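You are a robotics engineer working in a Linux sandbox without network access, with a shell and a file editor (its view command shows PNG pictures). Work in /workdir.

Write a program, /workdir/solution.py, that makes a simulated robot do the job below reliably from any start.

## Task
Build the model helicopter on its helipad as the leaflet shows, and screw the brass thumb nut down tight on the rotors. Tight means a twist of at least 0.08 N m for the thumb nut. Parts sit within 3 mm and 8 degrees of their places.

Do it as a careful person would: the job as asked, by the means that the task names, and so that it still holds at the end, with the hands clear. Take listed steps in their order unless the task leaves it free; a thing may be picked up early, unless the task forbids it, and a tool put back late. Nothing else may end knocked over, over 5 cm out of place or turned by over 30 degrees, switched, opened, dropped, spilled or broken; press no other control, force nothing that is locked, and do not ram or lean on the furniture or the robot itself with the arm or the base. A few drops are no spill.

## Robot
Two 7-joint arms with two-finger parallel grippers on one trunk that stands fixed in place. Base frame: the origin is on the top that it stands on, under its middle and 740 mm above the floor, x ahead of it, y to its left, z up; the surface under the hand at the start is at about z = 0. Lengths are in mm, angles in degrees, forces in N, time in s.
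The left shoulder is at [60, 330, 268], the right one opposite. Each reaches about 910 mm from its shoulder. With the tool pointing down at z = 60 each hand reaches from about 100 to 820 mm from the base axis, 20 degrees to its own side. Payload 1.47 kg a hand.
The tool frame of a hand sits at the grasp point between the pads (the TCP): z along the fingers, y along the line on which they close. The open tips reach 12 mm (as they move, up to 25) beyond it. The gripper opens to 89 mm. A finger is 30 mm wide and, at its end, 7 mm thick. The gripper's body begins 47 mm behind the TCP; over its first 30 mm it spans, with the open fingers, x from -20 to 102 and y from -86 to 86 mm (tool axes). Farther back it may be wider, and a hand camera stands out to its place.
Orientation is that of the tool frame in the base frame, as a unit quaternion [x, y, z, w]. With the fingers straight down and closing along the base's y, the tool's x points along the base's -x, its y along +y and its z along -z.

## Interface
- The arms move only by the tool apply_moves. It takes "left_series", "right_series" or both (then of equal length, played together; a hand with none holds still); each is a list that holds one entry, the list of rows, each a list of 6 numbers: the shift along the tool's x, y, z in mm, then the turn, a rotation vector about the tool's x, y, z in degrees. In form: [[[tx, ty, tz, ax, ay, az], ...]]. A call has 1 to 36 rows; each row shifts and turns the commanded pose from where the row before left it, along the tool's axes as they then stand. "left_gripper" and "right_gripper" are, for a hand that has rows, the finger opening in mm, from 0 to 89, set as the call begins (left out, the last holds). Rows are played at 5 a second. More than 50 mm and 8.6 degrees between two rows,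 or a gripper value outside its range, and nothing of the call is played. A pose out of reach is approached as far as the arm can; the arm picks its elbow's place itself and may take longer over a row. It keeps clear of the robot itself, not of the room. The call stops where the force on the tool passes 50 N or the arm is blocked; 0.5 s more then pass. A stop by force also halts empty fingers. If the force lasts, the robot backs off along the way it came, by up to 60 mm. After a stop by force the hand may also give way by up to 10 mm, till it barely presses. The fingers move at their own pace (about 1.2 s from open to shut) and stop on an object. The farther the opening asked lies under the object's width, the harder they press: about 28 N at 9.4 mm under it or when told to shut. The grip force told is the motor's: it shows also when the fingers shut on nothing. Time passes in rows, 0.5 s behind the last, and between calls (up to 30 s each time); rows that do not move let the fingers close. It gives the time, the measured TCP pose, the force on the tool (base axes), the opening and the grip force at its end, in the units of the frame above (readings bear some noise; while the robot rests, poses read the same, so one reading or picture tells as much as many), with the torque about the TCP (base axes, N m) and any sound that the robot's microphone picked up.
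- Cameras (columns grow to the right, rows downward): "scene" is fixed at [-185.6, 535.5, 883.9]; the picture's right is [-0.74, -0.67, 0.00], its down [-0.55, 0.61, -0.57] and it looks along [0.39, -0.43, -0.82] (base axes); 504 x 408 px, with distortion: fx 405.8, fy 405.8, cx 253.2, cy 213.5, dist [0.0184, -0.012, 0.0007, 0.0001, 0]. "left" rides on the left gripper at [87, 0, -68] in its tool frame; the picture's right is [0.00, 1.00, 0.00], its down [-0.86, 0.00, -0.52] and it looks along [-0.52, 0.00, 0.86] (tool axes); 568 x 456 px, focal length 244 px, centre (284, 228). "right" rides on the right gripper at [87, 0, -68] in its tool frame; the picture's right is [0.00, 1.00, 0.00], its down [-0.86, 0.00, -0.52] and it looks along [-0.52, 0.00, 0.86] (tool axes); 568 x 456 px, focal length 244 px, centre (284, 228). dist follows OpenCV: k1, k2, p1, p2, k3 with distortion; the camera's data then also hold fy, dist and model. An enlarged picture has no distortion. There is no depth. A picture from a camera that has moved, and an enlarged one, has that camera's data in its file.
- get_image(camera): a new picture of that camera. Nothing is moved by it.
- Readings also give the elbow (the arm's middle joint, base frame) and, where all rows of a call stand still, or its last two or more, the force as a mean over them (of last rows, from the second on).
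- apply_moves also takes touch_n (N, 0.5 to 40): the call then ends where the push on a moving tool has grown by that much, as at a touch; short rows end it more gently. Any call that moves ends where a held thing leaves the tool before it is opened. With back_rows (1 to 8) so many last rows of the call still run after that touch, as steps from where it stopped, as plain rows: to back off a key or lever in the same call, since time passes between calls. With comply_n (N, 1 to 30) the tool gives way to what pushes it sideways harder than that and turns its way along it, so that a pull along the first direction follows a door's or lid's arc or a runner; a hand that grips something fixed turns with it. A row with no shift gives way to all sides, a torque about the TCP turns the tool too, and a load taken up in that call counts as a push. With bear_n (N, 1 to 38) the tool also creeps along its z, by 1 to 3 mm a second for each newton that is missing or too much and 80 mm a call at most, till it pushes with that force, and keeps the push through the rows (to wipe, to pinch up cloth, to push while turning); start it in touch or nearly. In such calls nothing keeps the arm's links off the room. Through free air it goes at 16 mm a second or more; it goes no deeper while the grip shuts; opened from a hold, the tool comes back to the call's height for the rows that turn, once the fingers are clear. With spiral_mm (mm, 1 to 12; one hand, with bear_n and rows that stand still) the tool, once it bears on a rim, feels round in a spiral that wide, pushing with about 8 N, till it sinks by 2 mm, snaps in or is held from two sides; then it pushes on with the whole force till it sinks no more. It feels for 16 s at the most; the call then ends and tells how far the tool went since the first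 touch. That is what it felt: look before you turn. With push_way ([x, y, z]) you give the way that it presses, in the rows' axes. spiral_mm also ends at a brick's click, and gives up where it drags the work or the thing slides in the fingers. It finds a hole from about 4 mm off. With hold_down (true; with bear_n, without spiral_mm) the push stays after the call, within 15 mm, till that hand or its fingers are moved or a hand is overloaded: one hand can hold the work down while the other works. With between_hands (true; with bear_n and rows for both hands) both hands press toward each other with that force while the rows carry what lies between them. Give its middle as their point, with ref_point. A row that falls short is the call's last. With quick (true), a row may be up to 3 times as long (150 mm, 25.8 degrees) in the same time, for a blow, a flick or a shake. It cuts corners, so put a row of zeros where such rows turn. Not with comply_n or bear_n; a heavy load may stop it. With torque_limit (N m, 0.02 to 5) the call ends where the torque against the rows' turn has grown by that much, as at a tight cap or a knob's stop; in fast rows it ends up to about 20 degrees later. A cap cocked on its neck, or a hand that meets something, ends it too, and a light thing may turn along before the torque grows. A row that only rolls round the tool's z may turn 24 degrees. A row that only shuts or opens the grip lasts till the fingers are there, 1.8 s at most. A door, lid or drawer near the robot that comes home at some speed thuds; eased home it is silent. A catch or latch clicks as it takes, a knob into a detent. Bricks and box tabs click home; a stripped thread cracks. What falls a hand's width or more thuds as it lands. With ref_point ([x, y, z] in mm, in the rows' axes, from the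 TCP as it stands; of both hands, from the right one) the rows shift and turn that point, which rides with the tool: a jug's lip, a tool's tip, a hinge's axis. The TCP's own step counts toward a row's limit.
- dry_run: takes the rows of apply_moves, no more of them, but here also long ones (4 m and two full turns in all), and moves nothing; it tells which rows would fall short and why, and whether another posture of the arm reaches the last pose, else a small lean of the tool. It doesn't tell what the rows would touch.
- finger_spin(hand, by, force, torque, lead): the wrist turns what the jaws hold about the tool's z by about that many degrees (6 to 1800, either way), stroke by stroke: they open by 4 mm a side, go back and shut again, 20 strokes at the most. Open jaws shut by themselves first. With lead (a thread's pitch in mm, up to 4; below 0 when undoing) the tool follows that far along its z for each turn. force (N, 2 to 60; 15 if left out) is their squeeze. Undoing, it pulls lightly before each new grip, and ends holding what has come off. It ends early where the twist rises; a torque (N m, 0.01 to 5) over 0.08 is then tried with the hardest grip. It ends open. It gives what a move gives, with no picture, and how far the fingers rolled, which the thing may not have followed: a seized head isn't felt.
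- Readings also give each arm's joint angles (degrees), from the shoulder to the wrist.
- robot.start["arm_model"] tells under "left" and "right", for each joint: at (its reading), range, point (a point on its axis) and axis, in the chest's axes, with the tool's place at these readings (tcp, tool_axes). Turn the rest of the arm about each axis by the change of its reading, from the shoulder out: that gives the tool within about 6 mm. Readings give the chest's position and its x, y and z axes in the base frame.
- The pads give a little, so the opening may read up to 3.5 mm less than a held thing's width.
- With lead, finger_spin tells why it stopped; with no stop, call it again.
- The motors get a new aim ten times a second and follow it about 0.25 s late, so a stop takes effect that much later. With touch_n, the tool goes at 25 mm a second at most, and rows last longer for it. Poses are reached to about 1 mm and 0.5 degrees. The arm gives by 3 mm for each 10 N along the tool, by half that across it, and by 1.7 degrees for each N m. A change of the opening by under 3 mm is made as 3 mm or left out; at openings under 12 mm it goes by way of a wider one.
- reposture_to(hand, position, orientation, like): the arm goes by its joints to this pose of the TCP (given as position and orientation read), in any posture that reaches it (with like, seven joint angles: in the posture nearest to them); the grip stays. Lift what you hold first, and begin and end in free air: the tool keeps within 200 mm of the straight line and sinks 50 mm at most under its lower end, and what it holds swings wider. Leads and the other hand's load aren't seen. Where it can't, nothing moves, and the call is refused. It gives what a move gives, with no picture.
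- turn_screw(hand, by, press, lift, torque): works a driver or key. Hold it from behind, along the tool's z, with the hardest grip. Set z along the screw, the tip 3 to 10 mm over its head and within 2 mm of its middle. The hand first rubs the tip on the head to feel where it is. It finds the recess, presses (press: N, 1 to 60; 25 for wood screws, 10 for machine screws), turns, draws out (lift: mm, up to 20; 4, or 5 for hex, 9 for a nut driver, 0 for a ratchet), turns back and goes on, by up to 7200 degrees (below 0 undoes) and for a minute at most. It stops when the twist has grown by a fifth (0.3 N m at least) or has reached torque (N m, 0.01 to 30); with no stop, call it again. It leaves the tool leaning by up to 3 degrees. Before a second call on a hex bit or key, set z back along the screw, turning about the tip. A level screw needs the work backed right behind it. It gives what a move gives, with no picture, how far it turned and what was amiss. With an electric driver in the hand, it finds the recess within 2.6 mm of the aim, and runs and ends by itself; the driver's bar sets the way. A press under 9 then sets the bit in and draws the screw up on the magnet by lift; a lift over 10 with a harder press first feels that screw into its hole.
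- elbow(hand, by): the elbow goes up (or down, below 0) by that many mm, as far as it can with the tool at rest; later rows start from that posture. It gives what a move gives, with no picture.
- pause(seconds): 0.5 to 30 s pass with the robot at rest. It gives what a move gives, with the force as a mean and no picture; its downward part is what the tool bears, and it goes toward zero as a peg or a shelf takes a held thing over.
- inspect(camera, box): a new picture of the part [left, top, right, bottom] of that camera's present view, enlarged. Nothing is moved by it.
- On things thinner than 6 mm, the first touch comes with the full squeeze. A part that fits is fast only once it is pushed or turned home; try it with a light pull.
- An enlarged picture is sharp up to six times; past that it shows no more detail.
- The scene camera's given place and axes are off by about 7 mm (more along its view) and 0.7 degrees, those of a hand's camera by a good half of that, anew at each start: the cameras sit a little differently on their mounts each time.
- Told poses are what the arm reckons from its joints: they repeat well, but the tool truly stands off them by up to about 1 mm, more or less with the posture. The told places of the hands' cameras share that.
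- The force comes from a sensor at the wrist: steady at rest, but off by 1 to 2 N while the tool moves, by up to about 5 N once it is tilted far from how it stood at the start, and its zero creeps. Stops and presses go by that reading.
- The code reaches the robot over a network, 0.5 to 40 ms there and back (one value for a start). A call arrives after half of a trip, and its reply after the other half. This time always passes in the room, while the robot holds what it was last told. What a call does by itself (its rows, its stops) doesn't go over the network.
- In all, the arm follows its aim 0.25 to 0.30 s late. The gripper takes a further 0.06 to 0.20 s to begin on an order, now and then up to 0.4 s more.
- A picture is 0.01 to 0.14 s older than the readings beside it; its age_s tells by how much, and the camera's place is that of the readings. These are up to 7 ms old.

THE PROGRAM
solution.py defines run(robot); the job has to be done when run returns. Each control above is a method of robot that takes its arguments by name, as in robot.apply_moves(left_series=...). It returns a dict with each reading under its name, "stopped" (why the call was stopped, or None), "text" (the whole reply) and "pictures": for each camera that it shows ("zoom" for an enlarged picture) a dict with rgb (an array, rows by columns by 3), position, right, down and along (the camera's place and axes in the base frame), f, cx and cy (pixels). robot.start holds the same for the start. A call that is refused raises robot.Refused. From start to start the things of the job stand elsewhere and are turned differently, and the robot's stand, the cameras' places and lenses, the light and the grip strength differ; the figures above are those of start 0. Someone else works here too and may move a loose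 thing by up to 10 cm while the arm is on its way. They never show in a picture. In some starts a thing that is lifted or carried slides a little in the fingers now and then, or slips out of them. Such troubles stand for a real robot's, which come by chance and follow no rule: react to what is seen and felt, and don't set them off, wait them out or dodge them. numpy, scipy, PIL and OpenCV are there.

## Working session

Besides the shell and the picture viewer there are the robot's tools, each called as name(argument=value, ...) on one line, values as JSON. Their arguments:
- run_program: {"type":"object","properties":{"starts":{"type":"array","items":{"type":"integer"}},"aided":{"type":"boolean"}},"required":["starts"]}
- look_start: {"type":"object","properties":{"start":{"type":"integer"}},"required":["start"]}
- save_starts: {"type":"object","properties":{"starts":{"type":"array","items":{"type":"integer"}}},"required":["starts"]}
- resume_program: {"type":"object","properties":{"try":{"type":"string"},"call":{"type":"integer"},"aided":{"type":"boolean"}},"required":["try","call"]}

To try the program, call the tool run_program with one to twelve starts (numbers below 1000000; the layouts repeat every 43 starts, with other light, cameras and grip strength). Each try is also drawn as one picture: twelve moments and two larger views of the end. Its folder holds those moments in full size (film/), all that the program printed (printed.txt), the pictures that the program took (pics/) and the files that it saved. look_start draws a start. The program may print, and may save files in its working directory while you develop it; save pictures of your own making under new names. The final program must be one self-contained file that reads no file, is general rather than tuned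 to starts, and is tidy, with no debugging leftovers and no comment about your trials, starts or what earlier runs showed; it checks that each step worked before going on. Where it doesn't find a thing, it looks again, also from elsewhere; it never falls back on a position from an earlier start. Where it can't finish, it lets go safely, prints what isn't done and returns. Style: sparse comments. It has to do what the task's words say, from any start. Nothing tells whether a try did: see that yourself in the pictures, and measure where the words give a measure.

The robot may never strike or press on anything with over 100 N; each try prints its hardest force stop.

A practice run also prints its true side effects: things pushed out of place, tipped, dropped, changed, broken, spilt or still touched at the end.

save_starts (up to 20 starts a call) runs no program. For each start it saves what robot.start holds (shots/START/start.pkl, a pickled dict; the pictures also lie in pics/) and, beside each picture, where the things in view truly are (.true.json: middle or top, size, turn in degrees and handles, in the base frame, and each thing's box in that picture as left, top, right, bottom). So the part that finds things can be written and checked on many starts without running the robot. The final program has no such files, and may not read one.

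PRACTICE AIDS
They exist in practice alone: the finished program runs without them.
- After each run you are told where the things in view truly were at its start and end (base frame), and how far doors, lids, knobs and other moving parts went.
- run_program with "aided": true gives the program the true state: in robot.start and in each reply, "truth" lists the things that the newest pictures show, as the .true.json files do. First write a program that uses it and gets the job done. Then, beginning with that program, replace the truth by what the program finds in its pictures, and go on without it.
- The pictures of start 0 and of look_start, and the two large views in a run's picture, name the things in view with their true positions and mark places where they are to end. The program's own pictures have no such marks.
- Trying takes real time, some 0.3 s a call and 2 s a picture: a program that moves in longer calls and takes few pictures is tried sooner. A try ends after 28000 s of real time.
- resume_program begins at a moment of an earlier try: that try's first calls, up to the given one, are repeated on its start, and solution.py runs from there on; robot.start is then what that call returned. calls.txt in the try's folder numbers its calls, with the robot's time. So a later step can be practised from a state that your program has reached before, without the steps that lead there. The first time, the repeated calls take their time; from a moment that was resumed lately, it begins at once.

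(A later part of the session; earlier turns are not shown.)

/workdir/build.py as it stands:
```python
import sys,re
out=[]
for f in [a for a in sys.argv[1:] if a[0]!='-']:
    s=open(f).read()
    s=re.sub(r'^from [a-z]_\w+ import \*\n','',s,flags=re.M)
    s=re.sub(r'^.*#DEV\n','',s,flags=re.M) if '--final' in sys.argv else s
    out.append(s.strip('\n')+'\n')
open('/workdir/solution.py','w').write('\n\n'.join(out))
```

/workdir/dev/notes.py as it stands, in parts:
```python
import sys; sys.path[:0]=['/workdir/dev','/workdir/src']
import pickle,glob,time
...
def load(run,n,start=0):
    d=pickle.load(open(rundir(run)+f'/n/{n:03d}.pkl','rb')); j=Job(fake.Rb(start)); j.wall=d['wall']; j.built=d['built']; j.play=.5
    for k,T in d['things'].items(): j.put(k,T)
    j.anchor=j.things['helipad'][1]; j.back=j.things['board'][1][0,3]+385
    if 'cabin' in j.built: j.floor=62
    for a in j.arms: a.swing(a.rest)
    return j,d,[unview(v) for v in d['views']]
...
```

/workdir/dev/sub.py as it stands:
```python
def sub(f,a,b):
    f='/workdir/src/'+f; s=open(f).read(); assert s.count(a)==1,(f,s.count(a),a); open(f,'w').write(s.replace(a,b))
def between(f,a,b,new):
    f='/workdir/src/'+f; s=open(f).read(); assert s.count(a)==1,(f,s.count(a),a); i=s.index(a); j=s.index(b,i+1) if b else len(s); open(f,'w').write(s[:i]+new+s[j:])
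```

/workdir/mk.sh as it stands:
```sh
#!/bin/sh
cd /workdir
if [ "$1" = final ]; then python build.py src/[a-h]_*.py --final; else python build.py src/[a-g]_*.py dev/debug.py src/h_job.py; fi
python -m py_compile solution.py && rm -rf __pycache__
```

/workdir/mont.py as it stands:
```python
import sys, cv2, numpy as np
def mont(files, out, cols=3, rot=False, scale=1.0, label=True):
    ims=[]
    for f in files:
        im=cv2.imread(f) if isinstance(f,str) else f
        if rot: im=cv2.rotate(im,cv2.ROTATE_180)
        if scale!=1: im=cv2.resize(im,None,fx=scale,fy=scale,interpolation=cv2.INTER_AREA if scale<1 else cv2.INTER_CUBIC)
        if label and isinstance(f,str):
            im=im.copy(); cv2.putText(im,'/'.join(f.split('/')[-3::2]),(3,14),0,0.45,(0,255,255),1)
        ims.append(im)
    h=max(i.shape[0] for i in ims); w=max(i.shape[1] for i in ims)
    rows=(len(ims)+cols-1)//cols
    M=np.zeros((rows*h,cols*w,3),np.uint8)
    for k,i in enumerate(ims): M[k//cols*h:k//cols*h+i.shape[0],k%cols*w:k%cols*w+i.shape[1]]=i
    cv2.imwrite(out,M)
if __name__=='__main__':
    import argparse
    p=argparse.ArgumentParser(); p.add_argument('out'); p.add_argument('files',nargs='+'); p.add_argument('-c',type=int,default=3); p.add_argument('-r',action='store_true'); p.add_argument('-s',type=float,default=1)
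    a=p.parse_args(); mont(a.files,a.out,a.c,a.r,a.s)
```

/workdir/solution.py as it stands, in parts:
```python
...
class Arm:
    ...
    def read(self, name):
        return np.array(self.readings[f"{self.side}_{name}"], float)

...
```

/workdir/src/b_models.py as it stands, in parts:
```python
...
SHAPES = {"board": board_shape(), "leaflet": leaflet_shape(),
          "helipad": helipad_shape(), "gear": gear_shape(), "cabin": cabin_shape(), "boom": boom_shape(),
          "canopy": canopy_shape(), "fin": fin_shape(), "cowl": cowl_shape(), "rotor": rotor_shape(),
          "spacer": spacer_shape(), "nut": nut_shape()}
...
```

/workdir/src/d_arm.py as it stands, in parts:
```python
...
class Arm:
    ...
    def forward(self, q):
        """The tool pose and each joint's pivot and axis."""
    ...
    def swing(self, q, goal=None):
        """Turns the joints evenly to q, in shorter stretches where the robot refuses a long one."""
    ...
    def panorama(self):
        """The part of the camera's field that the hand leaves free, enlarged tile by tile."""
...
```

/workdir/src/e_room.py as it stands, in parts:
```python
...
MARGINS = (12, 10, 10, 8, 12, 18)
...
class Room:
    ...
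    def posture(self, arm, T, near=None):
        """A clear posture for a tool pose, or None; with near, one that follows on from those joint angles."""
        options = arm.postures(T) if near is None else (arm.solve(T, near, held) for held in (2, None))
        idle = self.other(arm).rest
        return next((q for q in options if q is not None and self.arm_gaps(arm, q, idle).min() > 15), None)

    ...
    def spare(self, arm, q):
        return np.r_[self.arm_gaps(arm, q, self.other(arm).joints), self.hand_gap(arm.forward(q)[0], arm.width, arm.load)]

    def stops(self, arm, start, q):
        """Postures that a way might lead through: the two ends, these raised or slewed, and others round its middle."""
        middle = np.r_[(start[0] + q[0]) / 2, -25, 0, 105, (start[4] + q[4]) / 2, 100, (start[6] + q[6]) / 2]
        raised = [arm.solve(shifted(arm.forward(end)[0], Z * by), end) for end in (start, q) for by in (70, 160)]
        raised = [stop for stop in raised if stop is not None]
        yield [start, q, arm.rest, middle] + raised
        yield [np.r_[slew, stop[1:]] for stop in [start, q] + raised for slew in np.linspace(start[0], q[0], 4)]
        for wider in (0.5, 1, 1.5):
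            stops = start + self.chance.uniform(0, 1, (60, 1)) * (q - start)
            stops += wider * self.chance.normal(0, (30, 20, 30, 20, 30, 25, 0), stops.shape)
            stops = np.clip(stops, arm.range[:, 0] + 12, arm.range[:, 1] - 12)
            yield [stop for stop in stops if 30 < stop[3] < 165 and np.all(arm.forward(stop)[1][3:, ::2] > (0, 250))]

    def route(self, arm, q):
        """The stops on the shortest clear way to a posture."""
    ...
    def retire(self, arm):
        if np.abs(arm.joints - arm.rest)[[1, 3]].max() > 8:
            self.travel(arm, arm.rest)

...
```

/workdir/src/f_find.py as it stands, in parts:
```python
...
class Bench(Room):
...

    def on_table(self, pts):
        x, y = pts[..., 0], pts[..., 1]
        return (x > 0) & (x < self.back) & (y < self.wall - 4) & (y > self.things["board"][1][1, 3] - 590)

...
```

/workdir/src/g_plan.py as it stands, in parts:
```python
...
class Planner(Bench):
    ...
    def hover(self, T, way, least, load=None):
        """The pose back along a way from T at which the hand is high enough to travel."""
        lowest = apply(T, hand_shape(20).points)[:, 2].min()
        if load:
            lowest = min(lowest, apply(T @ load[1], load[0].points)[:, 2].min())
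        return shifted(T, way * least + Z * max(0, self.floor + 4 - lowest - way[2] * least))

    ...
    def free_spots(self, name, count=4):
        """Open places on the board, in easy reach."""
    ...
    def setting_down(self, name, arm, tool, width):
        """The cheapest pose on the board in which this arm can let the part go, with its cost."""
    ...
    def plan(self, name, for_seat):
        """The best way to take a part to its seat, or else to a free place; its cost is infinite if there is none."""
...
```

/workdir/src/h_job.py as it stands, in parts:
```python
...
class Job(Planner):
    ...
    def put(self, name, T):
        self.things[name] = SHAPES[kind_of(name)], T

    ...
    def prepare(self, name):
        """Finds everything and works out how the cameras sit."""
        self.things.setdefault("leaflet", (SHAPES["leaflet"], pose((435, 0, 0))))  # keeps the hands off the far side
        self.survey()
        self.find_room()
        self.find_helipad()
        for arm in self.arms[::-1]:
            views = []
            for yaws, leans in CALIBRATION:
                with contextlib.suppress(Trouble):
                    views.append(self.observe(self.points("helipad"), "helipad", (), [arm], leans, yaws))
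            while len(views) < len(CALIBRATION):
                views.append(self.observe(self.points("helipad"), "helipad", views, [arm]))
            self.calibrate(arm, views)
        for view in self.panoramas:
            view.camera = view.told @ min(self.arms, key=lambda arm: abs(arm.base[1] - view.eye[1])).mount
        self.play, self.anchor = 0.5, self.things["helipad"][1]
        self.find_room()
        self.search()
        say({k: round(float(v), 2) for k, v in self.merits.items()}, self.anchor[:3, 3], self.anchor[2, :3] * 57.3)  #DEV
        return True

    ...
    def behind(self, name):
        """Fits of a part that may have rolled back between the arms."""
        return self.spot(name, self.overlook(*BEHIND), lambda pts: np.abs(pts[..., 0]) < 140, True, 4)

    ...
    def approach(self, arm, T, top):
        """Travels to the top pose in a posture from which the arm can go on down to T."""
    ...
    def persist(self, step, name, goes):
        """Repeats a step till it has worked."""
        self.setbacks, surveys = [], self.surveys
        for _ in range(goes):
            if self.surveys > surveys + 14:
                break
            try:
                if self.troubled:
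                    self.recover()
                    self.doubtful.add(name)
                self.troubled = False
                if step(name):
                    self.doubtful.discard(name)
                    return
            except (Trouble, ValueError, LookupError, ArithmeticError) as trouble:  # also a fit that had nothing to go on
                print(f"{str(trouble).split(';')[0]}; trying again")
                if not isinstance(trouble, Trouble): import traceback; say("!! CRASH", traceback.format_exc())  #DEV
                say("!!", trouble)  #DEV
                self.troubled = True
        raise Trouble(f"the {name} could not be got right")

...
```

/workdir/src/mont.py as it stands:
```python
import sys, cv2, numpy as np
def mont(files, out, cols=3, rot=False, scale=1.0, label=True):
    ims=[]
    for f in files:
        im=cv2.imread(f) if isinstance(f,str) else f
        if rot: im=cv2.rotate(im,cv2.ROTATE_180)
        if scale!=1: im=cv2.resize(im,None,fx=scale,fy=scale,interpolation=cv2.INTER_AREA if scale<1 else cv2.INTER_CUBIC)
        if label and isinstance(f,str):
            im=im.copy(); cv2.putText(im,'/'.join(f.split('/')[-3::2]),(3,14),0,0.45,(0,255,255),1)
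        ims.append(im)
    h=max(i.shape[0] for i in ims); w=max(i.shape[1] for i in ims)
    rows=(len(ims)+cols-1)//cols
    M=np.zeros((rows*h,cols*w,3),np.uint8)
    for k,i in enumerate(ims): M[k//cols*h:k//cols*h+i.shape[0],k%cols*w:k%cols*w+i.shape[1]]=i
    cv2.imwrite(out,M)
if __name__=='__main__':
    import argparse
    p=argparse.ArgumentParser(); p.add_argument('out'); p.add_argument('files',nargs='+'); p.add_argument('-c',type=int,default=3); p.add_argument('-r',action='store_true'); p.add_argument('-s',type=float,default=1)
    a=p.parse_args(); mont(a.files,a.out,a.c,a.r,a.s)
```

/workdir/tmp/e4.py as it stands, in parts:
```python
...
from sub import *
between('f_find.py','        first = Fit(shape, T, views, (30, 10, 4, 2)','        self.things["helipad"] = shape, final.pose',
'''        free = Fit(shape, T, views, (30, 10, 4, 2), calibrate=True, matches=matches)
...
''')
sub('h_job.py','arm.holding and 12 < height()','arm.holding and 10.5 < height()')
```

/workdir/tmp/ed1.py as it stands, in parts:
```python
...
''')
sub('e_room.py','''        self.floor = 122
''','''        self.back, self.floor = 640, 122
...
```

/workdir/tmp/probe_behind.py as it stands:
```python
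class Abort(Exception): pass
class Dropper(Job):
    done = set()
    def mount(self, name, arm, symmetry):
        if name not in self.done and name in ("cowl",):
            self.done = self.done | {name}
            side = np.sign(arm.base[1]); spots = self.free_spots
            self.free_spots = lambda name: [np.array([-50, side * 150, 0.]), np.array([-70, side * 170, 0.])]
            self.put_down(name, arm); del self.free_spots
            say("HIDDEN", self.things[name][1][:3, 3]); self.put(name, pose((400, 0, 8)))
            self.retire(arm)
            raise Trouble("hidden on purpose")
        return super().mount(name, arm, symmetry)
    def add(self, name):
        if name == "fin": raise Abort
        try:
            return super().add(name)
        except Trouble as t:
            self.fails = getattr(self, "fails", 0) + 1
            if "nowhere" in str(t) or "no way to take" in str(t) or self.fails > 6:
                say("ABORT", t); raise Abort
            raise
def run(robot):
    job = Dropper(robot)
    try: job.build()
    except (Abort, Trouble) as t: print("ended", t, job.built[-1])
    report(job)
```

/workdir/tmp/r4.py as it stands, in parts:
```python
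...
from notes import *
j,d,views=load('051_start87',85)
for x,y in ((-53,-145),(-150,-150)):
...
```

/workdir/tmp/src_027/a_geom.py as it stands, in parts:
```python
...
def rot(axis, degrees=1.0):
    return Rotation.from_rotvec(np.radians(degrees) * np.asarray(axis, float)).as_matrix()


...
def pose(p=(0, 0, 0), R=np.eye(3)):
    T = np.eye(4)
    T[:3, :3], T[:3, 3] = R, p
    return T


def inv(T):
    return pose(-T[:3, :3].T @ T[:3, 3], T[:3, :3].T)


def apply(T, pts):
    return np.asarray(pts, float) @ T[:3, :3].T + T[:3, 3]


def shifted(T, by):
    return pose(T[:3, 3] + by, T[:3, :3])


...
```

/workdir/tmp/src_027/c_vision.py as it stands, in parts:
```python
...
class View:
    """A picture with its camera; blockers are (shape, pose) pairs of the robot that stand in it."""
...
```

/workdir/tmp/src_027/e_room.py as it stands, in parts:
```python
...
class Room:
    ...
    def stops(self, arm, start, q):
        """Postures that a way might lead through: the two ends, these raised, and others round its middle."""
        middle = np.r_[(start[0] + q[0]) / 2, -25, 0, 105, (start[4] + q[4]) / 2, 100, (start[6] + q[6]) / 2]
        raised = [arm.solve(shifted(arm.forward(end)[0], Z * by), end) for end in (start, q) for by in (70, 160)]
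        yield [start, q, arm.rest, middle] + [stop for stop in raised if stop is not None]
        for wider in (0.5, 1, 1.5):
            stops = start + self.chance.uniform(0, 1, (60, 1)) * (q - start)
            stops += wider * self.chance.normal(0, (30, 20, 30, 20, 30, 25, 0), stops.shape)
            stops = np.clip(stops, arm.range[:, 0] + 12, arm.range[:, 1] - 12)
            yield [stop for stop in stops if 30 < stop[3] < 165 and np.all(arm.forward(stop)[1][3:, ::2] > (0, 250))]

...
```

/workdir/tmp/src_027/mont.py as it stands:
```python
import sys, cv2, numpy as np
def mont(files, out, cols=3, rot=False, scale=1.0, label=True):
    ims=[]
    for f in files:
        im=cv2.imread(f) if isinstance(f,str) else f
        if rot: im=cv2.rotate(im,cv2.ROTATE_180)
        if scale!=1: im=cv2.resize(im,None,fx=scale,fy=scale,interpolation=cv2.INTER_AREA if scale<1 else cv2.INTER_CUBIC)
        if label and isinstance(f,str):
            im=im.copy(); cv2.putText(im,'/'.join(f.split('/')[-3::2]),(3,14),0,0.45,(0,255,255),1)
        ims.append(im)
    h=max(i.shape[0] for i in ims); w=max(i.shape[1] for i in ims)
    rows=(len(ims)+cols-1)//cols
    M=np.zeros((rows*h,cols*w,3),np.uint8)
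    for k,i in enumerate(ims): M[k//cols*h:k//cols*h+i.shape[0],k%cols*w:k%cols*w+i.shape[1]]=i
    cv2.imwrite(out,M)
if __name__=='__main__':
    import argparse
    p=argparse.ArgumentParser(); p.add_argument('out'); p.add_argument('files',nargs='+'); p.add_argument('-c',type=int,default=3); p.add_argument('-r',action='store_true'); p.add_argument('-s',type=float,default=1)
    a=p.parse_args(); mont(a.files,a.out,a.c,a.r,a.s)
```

```bash
cd /workdir; python - <<'E'
import sys,re; sys.path.insert(0,'dev')
from sub import sub
sub('e_room.py','''these raised or slewed, and others round its middle."""''','''these raised, tucked-in ones, and others by chance."""''')
sub('e_room.py','''        raised = [stop for stop in raised if stop is not None]
        yield [start, q, arm.rest, middle] + raised
        yield [np.r_[slew, stop[1:]] for stop in [start, q] + raised for slew in np.linspace(start[0], q[0], 4)]
''','''        yield [start, q, arm.rest, middle] + [stop for stop in raised if stop is not None]
        yield [np.r_[slew, -50, 0, 150, 0, 55, middle[6]] for slew in np.linspace(start[0], q[0], 4)]
''')
E
cat > tmp/r5.py <<'E'
import sys; sys.path.insert(0,'/workdir/dev')
from notes import *
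j,d,views=load('051_start87',85)
arm=j.arms[1]
for s in range(25,150,20): k=np.r_[s,-50,0,150,0,55,0]; print(j.spare(arm,k),arm.forward(k)[0][:3,3],arm.forward(k)[1][3])
for x,y in ((-53,-145),(-34,123),(-100,200),(-80,-450),(-150,-150),(-20,-90),(0,117),(-60,170)):
    j.put('cowl',pose((x,y,0),rot(Z,20))); j.setbacks=[]
    for go in range(12):
        for a in j.arms: a.swing(a.rest)
        p=j.plan('cowl',False)
        if np.isinf(p.cost): print(x,y,'no plan'); break
        arm=p.arm; T=p.hold.pick; top=j.hover(T,-T[:3,2],50); arm.falls_short=lambda g:False
        try: j.approach(arm,T,top); j.retire(arm); print(x,y,'go',go,arm.side); break
        except NoWay as e: pass
    else: print(x,y,'never')
E
python tmp/r5.py
```

```text
[430.54 186.54 229.71 242.53 212.84  30.  ] [ 361.78 -189.28  321.91] [-113.04 -410.68  496.59]
[333.71 186.54 229.71 317.34 180.97  30.  ] [295.4  -94.49 321.91] [ -75.06 -464.93  496.59]
[247.7  186.54 229.71 408.74 144.58  30.  ] [200.61 -28.12 321.91] [ -20.81 -502.93  496.59]
[180.19 186.54 229.71 490.18 104.99  28.81] [ 88.83   1.83 321.91] [  43.16 -520.07  496.59]
[173.74 186.54 229.71 443.94  16.36 -22.03] [-26.45  -8.26 321.91] [ 109.14 -514.31  496.59]
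[246.08 186.54 229.71 394.19  43.83  -9.81] [-131.32  -57.16  321.91] [ 169.17 -486.32  496.59]
[335.43 186.54 229.71 364.55 104.99  30.  ] [-213.15 -138.99  321.91] [ 216.   -439.49  496.59]
-53 -145 go 3 left
-34 123 go 0 right
-100 200 never
-80 -450 go 0 right
-150 -150 go 0 right
-20 -90 go 2 left
0 117 go 0 right
-60 170 never
```

```bash
cd /workdir; cat > tmp/r6.py <<'E'
import sys; sys.path.insert(0,'/workdir/dev')
from notes import *
j,d,views=load('051_start87',85)
res=[]
for a,b,c in itertools.product((-50,-35,-20,-5),(120,135,150,162),(55,75,95,110)):
    m=min(np.min(j.spare(arm,np.r_[s,a,0,b,0,c,roll])-MARGINS) for arm in j.arms for s in (95,110,125) for roll in (0,90))
    res.append((round(m,1),a,b,c,j.arms[1].forward(np.r_[90,a,0,b,0,c,0])[0][:3,3]))
for r in sorted(res,key=lambda r:-r[0])[:10]: print(r)
E
python tmp/r6.py
```

```text
(np.float64(12.0), -50, 120, 110, array([  59.79, -149.47,  439.78]))
(np.float64(12.0), -50, 135, 110, array([  59.79, -176.82,  345.61]))
(np.float64(2.9), -50, 150, 95, array([  59.79, -160.52,  255.4 ]))
(np.float64(-6.1), -50, 120, 95, array([ 59.79, -88.19, 467.86]))
(np.float64(-10.6), -35, 162, 75, array([  59.79, -156.95,  136.67]))
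(np.float64(-11.3), -35, 135, 110, array([  59.79, -161.96,  303.29]))
(np.float64(-14.3), -50, 135, 95, array([  59.79, -110.37,  356.87]))
(np.float64(-16.8), -50, 162, 75, array([  59.79, -128.86,  185.96]))
(np.float64(-18.6), -20, 162, 75, array([  59.79, -196.85,   96.33]))
(np.float64(-19.8), -35, 150, 95, array([  59.79, -169.55,  211.94]))
```

```bash
cd /workdir; sed -i 's/np.r_\[slew, -50, 0, 150, 0, 55, middle\[6\]\] for slew in np.linspace(start\[0\], q\[0\], 4)/np.r_[slew, -50, 0, 132, 0, 106, middle[6]] for slew in np.linspace(start[0], q[0], 4)/' src/e_room.py; sed -i '/^for s in range(25/d' tmp/r5.py; python tmp/r5.py; python - <<'E'
import pickle; s=pickle.load(open('/workdir/shots/0/start.pkl','rb')); print(s['arm_model']['left']['range'])
E
```

```text
-53 -145 go 2 left
-34 123 go 0 right
-100 200 go 0 left
-80 -450 go 0 right
-150 -150 go 0 right
-20 -90 go 2 left
0 117 go 0 right
-60 170 go 2 left
[[-175.0, 175.0], [-116.0, 118.0], [-175.0, 175.0], [-3.0, 181.0], [-175.0, 175.0], [-95.0, 178.0], [-175.0, 175.0]]
```

```bash
cd /workdir; sed -i 's/np.array(\[-50, side \* 150, 0.\]), np.array(\[-70, side \* 170, 0.\])/np.array([-45, side * 150, 0.]), np.array([-40, -side * 135, 0.])/' tmp/probe_behind.py; ./mk.sh && cat tmp/probe_behind.py >> solution.py
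```

```text
(no output)
```

run_program(starts=[93], aided=true)

```text
start 93: the program ran to its end; ended at 403 s after 297 calls; force stops 0; side effects: engine cowl is still touched; picture: runs/053_start93/film.png
truly, at the start (base frame, mm): helipad middle [183.0, -39.0, 35.0], turned 84.0 degrees; landing gear middle [223.0, 172.0, 16.0], turned -86.0 degrees; cabin middle [252.0, 267.0, 63.0], turned 170.0 degrees; canopy middle [301.0, -429.0, 16.0], turned -156.0 degrees; tail boom middle [424.0, 313.0, 20.0], turned -152.0 degrees; tail fin middle [212.0, -367.0, 25.0], turned -40.0 degrees; engine cowl middle [458.0, -268.0, 16.0], turned 73.0 degrees; rotor middle [407.0, -36.0, 15.0], turned -123.0 degrees; rotor middle [406.0, -263.0, 15.0], turned -86.0 degrees; rotor spacer middle [332.0, 112.0, 14.0], turned -143.0 degrees; thumb nut middle [470.0, -191.0, 15.0], turned 174.0 degrees; helicopter leaflet middle [608.0, -65.0, 133.0], turned -92.0 degrees; helicopter project board middle [326.0, -27.0, 6.0], turned -86.0 degrees
truly, at the end (base frame, mm): helipad middle [183.0, -39.0, 35.0], turned 84.0 degrees; landing gear middle [189.0, 11.0, 32.0], turned -95.0 degrees; cabin middle [182.0, 13.0, 95.0], turned 85.0 degrees; canopy middle [189.0, 60.0, 69.0], turned 84.0 degrees; tail boom middle [174.0, -88.0, 74.0], turned 84.0 degrees; tail fin middle [212.0, -367.0, 25.0], turned -40.0 degrees; engine cowl middle [457.0, -269.0, 169.0], turned 73.0 degrees; rotor middle [407.0, -36.0, 15.0], turned -123.0 degrees; rotor middle [406.0, -263.0, 15.0], turned -86.0 degrees; rotor spacer middle [332.0, 112.0, 14.0], turned -143.0 degrees; thumb nut middle [470.0, -191.0, 15.0], turned 174.0 degrees; helicopter leaflet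 middle [608.0, -65.0, 133.0], turned -92.0 degrees; helicopter project board middle [326.0, -27.0, 6.0], turned -86.0 degrees
the left arm was stopped: stopped (left hand): the held thing left the tool; trying again
no clear way for the right arm; trying again
no clear way for the right arm; trying again
no clear way for the right arm; trying again
no clear way for the right arm; trying again
no clear way for the right arm; trying again
no clear way for the right arm; trying again
no clear way for the right arm; trying again
no clear way for the right arm; trying again
no clear way for the right arm; trying again
no clear way for the right arm; trying again
no clear way for the right arm; trying again
no clear way for the right arm; trying again
no clear way for the right arm; trying again
no clear way for the right arm; trying again
no clear way for the right arm; trying again
no clear way for the right arm; trying again
no clear way for the right arm; trying again
no clear way for the right arm; trying again
no clear way for the right arm; trying again
no clear way for the right arm; trying again
ended the cowl could not be got right canopy
```

```bash
cd /workdir; tail -12 runs/053_start93/calls.txt | cut -c1-220; ls runs/053_start93; sed 's/np.float64//g' runs/053_start93/log.txt | cut -c1-150 | sed -n '/== cowl/,$p' | head -8
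```

```text
286 381.8 s apply_moves
287 385.1 s pause
288 385.9 s apply_moves
289 390.1 s pause
290 390.9 s apply_moves
291 395.0 s pause
292 395.8 s apply_moves
293 399.5 s pause
294 400.2 s apply_moves
295 402.8 s get_image
296 402.8 s get_image
297 402.8 s get_image
calls.txt
cp_boom.pkl
cp_cabin.pkl
cp_canopy.pkl
cp_gear.pkl
cp_helipad.pkl
film
film.png
log.txt
n
pics
printed.txt
solution.py
== cowl seat r c22/10 w52+16 lean 0>6 s0 d6.0 at [ 458.5 -268.3    8. ] 298.6
#43 follow cowl s0.90 c0.72 n282 d[-0.2 -0.2  0. ] r[-0.  -0.  -0.1]
#44 follow cowl s0.85 c0.62 n283 d[-0.   0.1  0. ] r[-0. -0.  0.]
grip cowl [-0.4 -0.9 -0.6] 51.9 52
#45 gripped cowl s0.90 c0.51 n234 d[ 0.6 -0.1  0.3] r[-0.1 -0.5  0.5]
!! no clear way for the right arm
!! no clear way for the right arm
!! no clear way for the right arm
```

```bash
cd /workdir; cat > tmp/r7.py <<'E'
import sys; sys.path.insert(0,'/workdir/dev')
from notes import *
j,d,views=load('053_start93',45,7)
print(j.wall,j.back,j.things['leaflet'][1][:3,3])
arm=j.arms[1]; T=d['tool']; load_=(SHAPES['cowl'],inv(T)@d['pose'])
top=shifted(T,Z*153); q0=j.posture(arm,top); arm.swing(q0); arm.robot.rd['right_gripper_width']=52; arm.readings['right_gripper_width']=52; arm.load=load_; arm.span=52
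print(q0,j.spare(arm,q0))
arm.falls_short=lambda g:False
j.setbacks=[]
for spots in ([np.array([-45,-150,0.]),np.array([-40,135,0.])],list(j.free_spots('cowl'))):
  for go in range(6):
    j.memory={}; j.spots=spots
    c,place=j.setting_down('cowl',arm,inv(arm.load[1]),52); G=place@inv(arm.load[1]); H=j.hover(G,Z,30,arm.load)
    low=j.posture(arm,G); q=j.posture(arm,H,low)
    try: r=j.route(arm,q); print('ok',place[:3,3],q,len(r)); break
    except NoWay: print('no',round(c),place[:3,3],q,j.spare(arm,q)); j.setbacks+=[(arm,G)]*3
E
python tmp/r7.py
```

```text
545.9152002171002 710.5756327388383 [514.38 -62.02   0.  ]
[   8.56  -10.01    0.    134.69    0.14   55.29 -154.24] [496.39 227.66 157.55 207.32 159.13  30.  ]
no 41 [ -45. -150.    0.] [  2.32  13.24 125.37 150.38 163.27 -38.91  51.55] [284.83  46.79 149.95 512.67  33.79  22.04]
no 42 [ -45. -150.    0.] [  2.64  13.77 125.18 150.58 162.7  -38.85  82.15] [285.65  46.63 148.09 510.3   34.79  22.02]
no 43 [ -45.   -150.      1.15] [  53.99  -21.22   56.93  153.13 -154.63  -39.41 -116.89] [259.83  35.37 156.97 580.16  19.72  22.  ]
no 45 [ -45.   -150.      1.15] [  52.89  -19.42   60.12  151.54 -157.74  -39.78  -82.15] [257.8   38.07 157.82 580.39  15.84  20.56]
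no 46 [ -45. -150.    0.] [  6.17  16.09 123.34 151.33 159.04 -39.2  146.91] [293.17  42.02 148.7  502.11  41.83  18.14]
no 48 [ -45. -150.    0.] [  3.81  14.69 124.58 150.9  161.34 -38.9  113.87] [288.38  44.8  147.58 506.83  37.44  21.58]
ok [333.6    3.76   8.  ] [ 50.82   5.23   0.   135.36  -0.65  39.64 111.22] 0
```

```bash
cd /workdir; sed -i 's/np.array(\[-45, side \* 150, 0.\]), np.array(\[-40, -side \* 135, 0.\])/np.array([-30, -side * 140, 0.])/' tmp/probe_behind.py; sed -i 's/(\[np.array(\[-45,-150,0.\]),np.array(\[-40,135,0.\])\],/([np.array([-30,140,0.])],[np.array([-90,-480,0.])],/' tmp/r7.py; python tmp/r7.py
```

```text
545.9152002171002 710.5756327388383 [514.38 -62.02   0.  ]
[   8.56  -10.01    0.    134.69    0.14   55.29 -154.24] [496.39 227.66 157.55 207.32 159.13  30.  ]Traceback (most recent call last):
  File "/workdir/tmp/r7.py", line 15, in <module>
    try: r=j.route(arm,q); print('ok',place[:3,3],q,len(r)); break
           ~~~~~~~^^^^^^^
  File "/workdir/src/e_room.py", line 86, in route
    ends, stops = [(end, self.spare(arm, end) - 4) for end in (arm.joints, q)], []
                         ~~~~~~~~~~^^^^^^^^^^
  File "/workdir/src/e_room.py", line 61, in spare
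    return np.r_[self.arm_gaps(arm, q, self.other(arm).joints), self.hand_gap(arm.forward(q)[0], arm.width, arm.load)]
                 ~~~~~~~~~~~~~^^^^^^^^^^^^^^^^^^^^^^^^^^^^^^^^
  File "/workdir/src/e_room.py", line 40, in arm_gaps
    own, other = arm.balls(q), self.other(arm).balls(idle)
                 ~~~~~~~~~^^^
  File "/workdir/src/d_arm.py", line 60, in balls
    T, (shoulder, _, upper, elbow, _, wrist, _), axes = self.forward(q)
                                                        ~~~~~~~~~~~~^^^
  File "/workdir/src/d_arm.py", line 49, in forward
    turns = Rotation.from_rotvec(self.axes * np.radians(q - self.zero)[:, None]).as_matrix()
                                                        ~~^~~~~~~~~~~
TypeError: unsupported operand type(s) for -: 'NoneType' and 'float'
```

```bash
cd /workdir; sed -i 's/np.array(\[-30, -side \* 140, 0.\])/np.array([-60, side * 480, 0.])/' tmp/probe_behind.py; sed -i 's/(\[np.array(\[-30,140,0.\])\],\[np.array(\[-90,-480,0.\])\],/([np.array([-60,-480,0.])],[np.array([-100,-150,0.])],[np.array([-130,-170,0.])],/' tmp/r7.py; python tmp/r7.py 2>&1 | cut -c1-150
```

```text
545.9152002171002 710.5756327388383 [514.38 -62.02   0.  ]
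[   8.56  -10.01    0.    134.69    0.14   55.29 -154.24] [496.39 227.66 157.55 207.32 159.13  30.  ]
ok [ -60. -480.    0.] [ -16.44   21.89 -126.08  155.38 -152.14  -41.29   73.71] 1
Traceback (most recent call last):
  File "/workdir/tmp/r7.py", line 13, in <module>
    c,place=j.setting_down('cowl',arm,inv(arm.load[1]),52); G=place@inv(arm.load[1]); H=j.hover(G,Z,30,arm.load)
                                                              ~~~~~^~~~~~~~~~~~~~~~~
ValueError: matmul: Input operand 0 does not have enough dimensions (has 0, gufunc core with signature (n?,k),(k,m?)->(n?,m?) requires 1)
```

```bash
cd /workdir; sed -i 's/or self.fails > 6/or self.fails > 5/' tmp/probe_behind.py; ./mk.sh && cat tmp/probe_behind.py >> solution.py
```

```text
(no output)
```

run_program(starts=[93], aided=true)

```text
start 93: the program ran to its end; ended at 742 s after 533 calls; force stops 0; side effects: none; picture: runs/054_start93/film.png
truly, at the start (base frame, mm): helipad middle [183.0, -39.0, 35.0], turned 84.0 degrees; landing gear middle [223.0, 172.0, 16.0], turned -86.0 degrees; cabin middle [252.0, 267.0, 63.0], turned 170.0 degrees; canopy middle [301.0, -429.0, 16.0], turned -156.0 degrees; tail boom middle [424.0, 313.0, 20.0], turned -152.0 degrees; tail fin middle [212.0, -367.0, 25.0], turned -40.0 degrees; engine cowl middle [458.0, -268.0, 16.0], turned 73.0 degrees; rotor middle [407.0, -36.0, 15.0], turned -123.0 degrees; rotor middle [406.0, -263.0, 15.0], turned -86.0 degrees; rotor spacer middle [332.0, 112.0, 14.0], turned -143.0 degrees; thumb nut middle [470.0, -191.0, 15.0], turned 174.0 degrees; helicopter leaflet middle [608.0, -65.0, 133.0], turned -92.0 degrees; helicopter project board middle [326.0, -27.0, 6.0], turned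 -86.0 degrees
truly, at the end (base frame, mm): helipad middle [183.0, -39.0, 35.0], turned 84.0 degrees; landing gear middle [188.0, 11.0, 32.0], turned 84.0 degrees; cabin middle [182.0, 14.0, 95.0], turned 84.0 degrees; canopy middle [190.0, 61.0, 69.0], turned 84.0 degrees; tail boom middle [174.0, -87.0, 74.0], turned 84.0 degrees; tail fin middle [212.0, -367.0, 25.0], turned -40.0 degrees; engine cowl middle [-60.0, -479.0, 8.0], turned 151.0 degrees; rotor middle [407.0, -36.0, 15.0], turned -123.0 degrees; rotor middle [406.0, -263.0, 15.0], turned -86.0 degrees; rotor spacer middle [332.0, 112.0, 14.0], turned -143.0 degrees; thumb nut middle [470.0, -191.0, 15.0], turned 174.0 degrees; tray middle [210.0, -810.0, 15.0], turned -90.0 degrees; dabber middle [220.0, -960.0, 30.0], turned -90.0 degrees
the boom isn't where it was; trying again
hidden on purpose; trying again
ended  canopy
```

```bash
cd /workdir; sed 's/np.float64//g' runs/054_start93/log.txt | cut -c1-130 | sed -n '/HIDDEN/,$p' | head -30; ls runs/054_start93/pics | wc -l; ls runs/054_start93/pics | tail -70 | grep png | tr '\n' ' '; grep -n "inspect" runs/054_start93/calls.txt | awk '{printf "%s ", $2}' | tail -c 900
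```

```text
HIDDEN [ -60.  -479.7    4.9]
!! hidden on purpose
#47 examine -0.17 cowl s0.08 c0.00 n504 [0.1, 0.06] at [401.    0.1  16. ] tilt 0
#48 survey cowl s0.52 c0.90 n253 at [243.5  75.8  57.5] tilt 90
#49 examine 0.50 cowl s0.31 c0.48 n336 [0.38, 0.2] at [229.   60.2  39.4] tilt 0
#50 perched 0.71 cowl s0.44 c0.91 n301 [0.53, 0.4] at [154.1 -48.8  33.3] tilt 9
#51 examine 0.53 cowl s0.31 c0.74 n283 [0.13, 0.51] at [138.9 -95.   46.4] tilt 86
#52 survey cowl s0.39 c0.77 n504 [0.36, 0.42] at [221.4 -58.   47.5] tilt 27
#53 examine 0.65 cowl s0.56 c0.82 n112 [0.18, 0.63] at [223.6  14.5  70.2] tilt 86
#54 examine 0.49 cowl s0.31 c0.45 n341 [0.31, 0.3] at [221.6  -0.2  38.7] tilt 0
#55 perched 0.35 cowl s0.54 c0.85 n70 [1.0, 0.47] at [168.3  23.5  39.5] tilt 13
#56 examine 0.51 cowl s0.23 c0.92 n532 [0.13, 0.37] at [ 105.9 -660.5   11.7] tilt 16
#57 survey cowl s0.41 c0.69 n510 [0.4, 0.42] at [217.2 -65.3  43.6] tilt 16
#58 examine 0.55 cowl s0.31 c0.64 n380 [0.29, 0.33] at [220.6 -37.5  38.2] tilt 0
#59 examine 0.46 cowl s0.33 c0.26 n347 [0.24, 0.44] at [ 204.  -144.5   36.5] tilt 0
#60 perched 0.71 cowl s0.43 c0.93 n305 [0.4, 0.52] at [153.7 -50.3  32.6] tilt 8
#61 examine 0.54 cowl s0.23 c0.87 n490 [0.25, 0.21] at [132.4 -87.2  36.9] tilt 90
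#62 examine 0.50 cowl s0.22 c0.92 n573 [0.13, 0.31] at [  87.8 -661.7   12.6] tilt 20
ABORT the cowl is nowhere to be seen
TRUTH 10 gear 0.7/0; cabin 0.5/0; canopy 1.1/0; boom 1.1/0; cowl 548.6/67/TILT; rotor 248.1/-27/TILT; rotor 365.8/10/TILT; spacer 
338
494_zoom.png 495_zoom.png 496_zoom.png 497_zoom.png 503_zoom.png 504_zoom.png 505_zoom.png 506_zoom.png 507_zoom.png 508_zoom.png 512_zoom.png 515_zoom.png 518_zoom.png 521_zoom.png 524_zoom.png 527_zoom.png 531_zoom.png 535_zoom.png 546_zoom.png 547_zoom.png 548_zoom.png 549_zoom.png 550_zoom.png 551_zoom.png 562_zoom.png 563_zoom.png 565_zoom.png 566_zoom.png 567_zoom.png 568_zoom.png 575_zoom.png 578_zoom.png 579_scene.png 580_left.png 581_right.png 6.9 25.0 29.4 37.4 41.6 51.6 57.8 63.2 70.0 87.9 90.9 104.8 111.2 115.4 124.0 124.3 129.7 130.1 138.6 151.3 156.4 161.3 167.4 167.8 173.0 173.5 181.0 187.8 191.6 198.3 200.9 213.2 217.2 221.7 230.3 230.5 234.6 234.8 240.1 240.3 250.9 255.7 258.0 268.5 272.3 276.8 285.4 285.8 289.6 289.9 298.1 307.1 311.0 315.3 353.2 355.7 366.5 366.5 366.6 366.6 366.6 366.6 377.4 377.4 377.4 377.4 377.4 377.4 396.8 399.2 406.7 409.6 422.6 430.0 447.8 447.8 447.9 447.9 447.9 447.9 460.7 460.8 460.8 460.8 460.8 460.8 479.6 479.6 479.6 479.7 479.7 479.7 489.6 489.6 489.6 489.6 489.6 489.6 513.6 516.9 524.3 527.7 535.9 539.1 557.2 557.2 557.2 557.2 557.2 557.3 571.5 571.6 571.6 571.6 571.6 571.6 588.9 592.4 608.7 608.8 608.8 608.8 608.8 608.8 619.0 619.0 619.0 619.1 619.1 619.1 646.0 650.0 657.8 661.3 668.7 671.5 684.2 687.7 706.2 706.2 706.2 706.2 706.3 706.3 719.1 719.1 719.1 719.1 719.2 719.2 734.9 738.0 
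```

```bash
cd /workdir; python - <<'E'
import cv2,glob,numpy as np
fs=sorted(glob.glob('runs/054_start93/pics/*_zoom.png'))
for last in ('568',):
    k=[i for i,f in enumerate(fs) if last+'_zoom' in f][0]
    sel=fs[k-11:k+1]
    ims=[cv2.resize(cv2.imread(f),(284,228)) for f in sel]
    rows=[np.hstack([ims[a*6+2*c+r] for a in (0,1) for c in range(3)]) for r in (0,1)]
    cv2.imwrite('tmp/a.png',cv2.resize(np.vstack(rows),None,fx=.8,fy=.8,interpolation=cv2.INTER_AREA))
E
```

```text
(no output)
```

View /workdir/tmp/a.png

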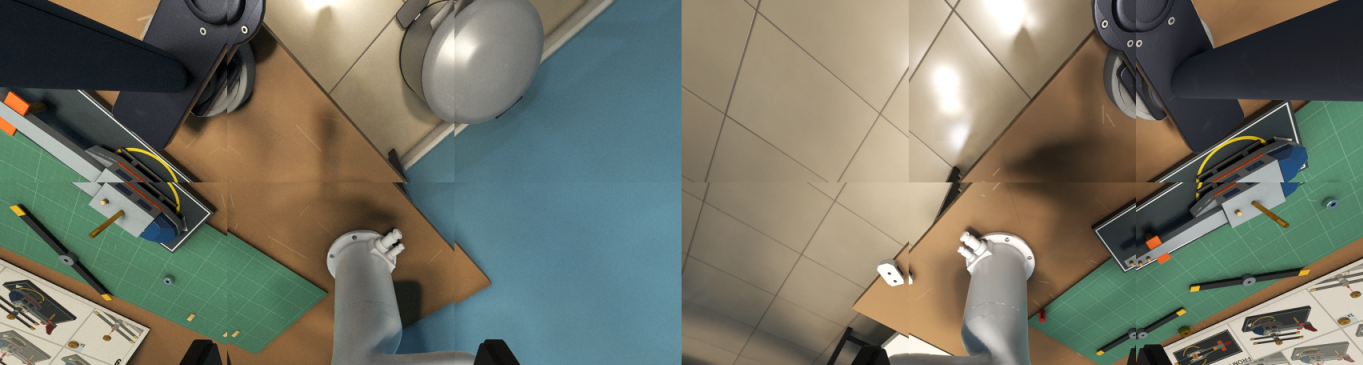

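```bash
cd /workdir; python - <<'E'
import sys,re; sys.path.insert(0,'dev')
from sub import sub
sub('f_find.py','return (x > 0) & (x < self.back)','return (x > -72) & (x < self.back)')
sub('h_job.py','lambda pts: np.abs(pts[..., 0]) < 140, True, 4)','lambda pts: self.on_table(pts) & (pts[..., 0] < 120), True, 4)')
E
cat > tmp/r8.py <<'E'
import sys,json; sys.path.insert(0,'/workdir/dev')
from notes import *
j,d,views=load('054_start93',61,7); j.things.pop('cowl',None)
fs=sorted(glob.glob('/workdir/runs/054_start93/pics/*_zoom.png')); k=[i for i,f in enumerate(fs) if '568_zoom' in f][0]; sel=fs[k-11:k+1]
pans=[]
for arm,files in zip(j.arms,(sel[:6],sel[6:])):
    it=iter(files)
    def picture(c,h):
        f=next(it); p=json.load(open(f[:-4]+'.json')); p['rgb']=cv2.imread(f)[:,:,::-1].copy(); return p
    arm.picture=picture; arm.view=lambda p:View(p,mount)
    mount=pickle.load(open('/workdir/runs/054_start93/cp_gear.pkl','rb'))['mounts'][j.arms.index(arm)]
    pans.append(arm.panorama())
j.overlook=lambda *a:pans
t=time.time(); fits=j.behind('cowl'); print(time.time()-t,[(round(f.merit,2),apply(f.pose,SHAPES['cowl'].middle)) for f in fits[:4]])
E
python tmp/r8.py
```

```text
4.796090126037598 [(np.float64(1.15), array([ -59.9 , -480.02,    8.  ])), (np.float64(1.15), array([ -59.9 , -480.01,    8.  ])), (np.float64(1.15), array([ -59.91, -480.  ,    8.  ])), (np.float64(0.91), array([ -59.79, -480.14,    8.  ]))]
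```

```bash
cd /workdir; python - <<'E'
import sys,re; sys.path.insert(0,'dev')
from sub import sub
sub('f_find.py','''    def on_table(self, pts):
        x, y = pts[..., 0], pts[..., 1]
        return (x > -72) & (x < self.back)''','''    def on_table(self, pts, rear=False):
        x, y, (near, far) = pts[..., 0], pts[..., 1], (-72, 120) if rear else (0, self.back)
        return (x > near) & (x < far)''')
sub('h_job.py','lambda pts: self.on_table(pts) & (pts[..., 0] < 120), True, 4)','functools.partial(self.on_table, rear=True), True, 4)')
sub('h_job.py','''        self.things.setdefault("leaflet", (SHAPES["leaflet"], pose((435, 0, 0))))  # keeps the hands off the far side
''','''        # Till the leaflet has been seen, a stand-in keeps the hands off the far side.
        self.things.setdefault("leaflet", (SHAPES["leaflet"], pose((435, 0, 0))))
''')
sub('h_job.py','''            except (Trouble, ValueError, LookupError, ArithmeticError) as trouble:  # also a fit that had nothing to go on
''','''            except (Trouble, ValueError, LookupError, ArithmeticError) as trouble:  # a poor picture can derail a fit
''')
s=open('src/a_geom.py').read()
if not s.startswith('"""'):
    open('src/a_geom.py','w').write('''"""Builds the model helicopter on its helipad and screws the thumb nut down on the rotors.

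Parts are found by fitting edge models to the hand cameras' pictures. Lengths are in mm and angles in degrees.
"""
'''+s)
E
python tmp/r8.py; ./mk.sh final; wc solution.py; python -m pyflakes solution.py 2>&1 | head; awk 'length>120' solution.py | wc -l; awk 'length>126' solution.py; grep -n "DEV\|say(\|note(\|truth\|pickle\|open(" solution.py; python - <<'E'
import ast,re,collections
src=open('/workdir/solution.py').read(); t=ast.parse(src)
names=[n.name for n in ast.walk(t) if isinstance(n,(ast.FunctionDef,ast.ClassDef))]+[x.id for n in t.body if isinstance(n,ast.Assign) for tg in n.targets for x in ast.walk(tg) if isinstance(x,ast.Name)]
print('unused',[n for n in set(names) if len(re.findall(r'\b'+n+r'\b',src))<2])
st={n.attr for n in ast.walk(t) if isinstance(n,ast.Attribute) and isinstance(n.ctx,ast.Store)}; ld={n.attr for n in ast.walk(t) if isinstance(n,ast.Attribute) and isinstance(n.ctx,ast.Load)}
print('attrs never read',st-ld)
for f in ast.walk(t):
    if isinstance(f,ast.FunctionDef):
        s={n.id for n in ast.walk(f) if isinstance(n,ast.Name) and isinstance(n.ctx,ast.Store)}|{a.arg for a in f.args.args}; l={n.id for n in ast.walk(f) if isinstance(n,ast.Name) and isinstance(n.ctx,ast.Load)}
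        if s-l-{'_','self'}: print(f.name,s-l-{'_','self'})
E
grep -n "#" solution.py | cut -c1-170
```

```text
4.484825849533081 [(np.float64(1.15), array([ -59.9 , -480.02,    8.  ])), (np.float64(1.15), array([ -59.9 , -480.01,    8.  ])), (np.float64(1.15), array([ -59.91, -480.  ,    8.  ])), (np.float64(0.91), array([ -59.79, -480.14,    8.  ]))]
  2094  13732 108383 solution.py
python3.13: No module named pyflakes
19
        cost = 0.008 * (lean ** 2 + balance.fall ** 2) + 0.3 * balance.fall + 4 * drop + 4 * np.maximum(0, 13 - balance.margin)
        fit = judged(shape, Fit(shape, guess, [view], reaches, spread, hand_axes(arm.tool), others, pivot=grasp), [view], others)
        poses = [pose(on_helipad(name) + spot + Z * fingertip(width), rot(Z, yaw) @ DOWN) for spot in spots for yaw in (0, 180)]
            self.guarded(arm, pose(apply(T, Z * (4.5 + fingertip(26))), swing(arm.tool[:3, 2], -T[:3, 2]) @ arm.tool[:3, :3]), 3)
unused ['run']
attrs never read set()
find_room {'size'}
prepare {'name'}
201:# Parts are modelled upright, nose toward +x, with their underside at z = 0.
702:# The room kept, on the way through the air, in the order of Room.spare.
850:# A colour is a stretch in (log red/green, log blue/green), its width, and a range of log brightness.
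858:# Each thing's telling colour, the middle and the radius of that patch.
864:# Turned over about a line at this height, these parts look the same or nearly so.
1192:# In the leaflet's order: each part's support, its seat on that, and how far the pins or the mast reach into it.
1198:# A grip closes along an axis on a patch that is given by its middle and half sizes.
1216:# pick is the tool's pose in the room, tool its pose on the part once the jaws are shut.
1382:        # A part that leans on the lower finger rides out on it or tips over its end, unless the board bears most of it.
1437:# Where the left camera aims for a panorama (x, y, yaw and lean); the right one mirrors it.
1440:# Shifts along and across the hand that are tried when a part doesn't start on its pins.
1442:# Shifts and turns that are tried when it catches on its way down.
1444:# These parts sit close by a wall of the cabin, and come down this far from their seats till they are past its top.
1446:# These parts' seats overhang, so that a firm push would tip what they sit on.
1528:        # Till the leaflet has been seen, a stand-in keeps the hands off the far side.
1731:        # It may have been pushed, or have rocked on the board's edge.
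1759:            if arm.holding and 10.5 < height() < depth - 2.5:  # caught on the mast's shoulder
1894:        if name == "nut" and np.linalg.norm(off[:3, 3]) < 12 and angle(off[:3, 2], Z) < 15:  # the thread has it already
2054:            except (Trouble, ValueError, LookupError, ArithmeticError) as trouble:  # a poor picture can derail a fit
2078:        with contextlib.suppress(Trouble):  # fasten looks at the rotors again
```

```bash
cd /workdir; ./mk.sh final; awk 'length>120 {print FILENAME": "$0}' src/[a-h]_*.py | grep -v "#DEV" | sed 's/^src\///'
```

```text
b_models.py:     return Shape([prism(face, 0, 0.5, "steel", rim), prism(rim, 0.5, 11.5, "steel"), prism(rim, 11.5, 12, "steel", face)],
b_models.py:                    prism(rect(-17, 17, s * 10, s * 32), -77, tip - 42, "hand", rect(-17, 17, s * (y + 1), s * (y + 19))),
e_room.py:         return np.r_[self.arm_gaps(arm, q, self.other(arm).joints), self.hand_gap(arm.forward(q)[0], arm.width, arm.load)]
f_find.py: PATCHES = {"leaflet": ("white", (0, 0, 0), 200), "helipad": ("slate", (0, 0, 18), 110), "gear": ("dark", (0, 0, 10), 28),
f_find.py:         self.fall, self.tilt = (np.degrees(np.arccos(np.clip(c, -1, 1))) for c in (np.sum(self.ups * rests, 1), rests[:, 2]))
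f_find.py:         options = [(T, (3, 3, 0.3 + loose, 5, 5, 5), 0)] + [(flat, (3, 3, 0.05, 0.05, 0.05, 5), 0.05)] * int(up[2] > 0.85)
f_find.py:             fits = ranked(fits + fitted([fit.pose @ pose(X * by) for fit in fits[:2] for by in (-9, 9)], (5, 3, 2, 1.2)))[:6]
f_find.py:             mask = cv2.morphologyEx(np.uint8(likeness(view.image[::4, ::4], colour) > 0.1), cv2.MORPH_OPEN, np.ones((5, 5)))
g_plan.py: STEPS = {"gear": ("helipad", (50, 0, 18), 17), "cabin": ("helipad", (53, 0, 33), 9), "boom": ("cabin", (-102, 0, 24), 9),
g_plan.py:         return cost + 30 * (q[5] < 0) + np.sum(np.maximum(0, 22 - leeway)) + 0.6 * max(0, 40 - spare) + abs(far - 380) / 30
g_plan.py:         cost = 0.008 * (lean ** 2 + balance.fall ** 2) + 0.3 * balance.fall + 4 * drop + 4 * np.maximum(0, 13 - balance.margin)
h_job.py:         fit = ranked(judged(shape, Fit(shape, T, [view], reaches, (4, 4, 0.02, 0.02, 0.02, 5), others=others), [view], others)
h_job.py:         fit = self.held_fit(arm, self.held_view(arm), arm.tool @ arm.load[1], (2, 0.7, 0.25, 1, 0.7, 4), (4, 3, 2, 1.2, 0.8))
h_job.py:         fit = judged(shape, Fit(shape, guess, [view], reaches, spread, hand_axes(arm.tool), others, pivot=grasp), [view], others)
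h_job.py:             fit = Fit(shape, seat @ pose(Z * height, rot(Z, yaw)), views, (3, 2, 1.2, 0.8), (0.3, 0.3, 0.5, 0.7, 0.7, 4),
h_job.py:         poses = [pose(on_helipad(name) + spot + Z * fingertip(width), rot(Z, yaw) @ DOWN) for spot in spots for yaw in (0, 180)]
h_job.py:         reply = arm.call("finger_spin", hand=arm.side, by=by, lead=np.sign(by) * PITCH, torque=TWIST if by > 0 else 4 * TWIST)
h_job.py:             self.guarded(arm, pose(apply(T, Z * (4.5 + fingertip(26))), swing(arm.tool[:3, 2], -T[:3, 2]) @ arm.tool[:3, :3]), 3)
h_job.py:         fit = ranked(judged(shape, Fit(shape, seat @ pose(-Z * sunk), views, (2.5, 1.5, 1, 0.8), (0.5, 0.5, 2, 0.5, 0.5, 0.1),
```

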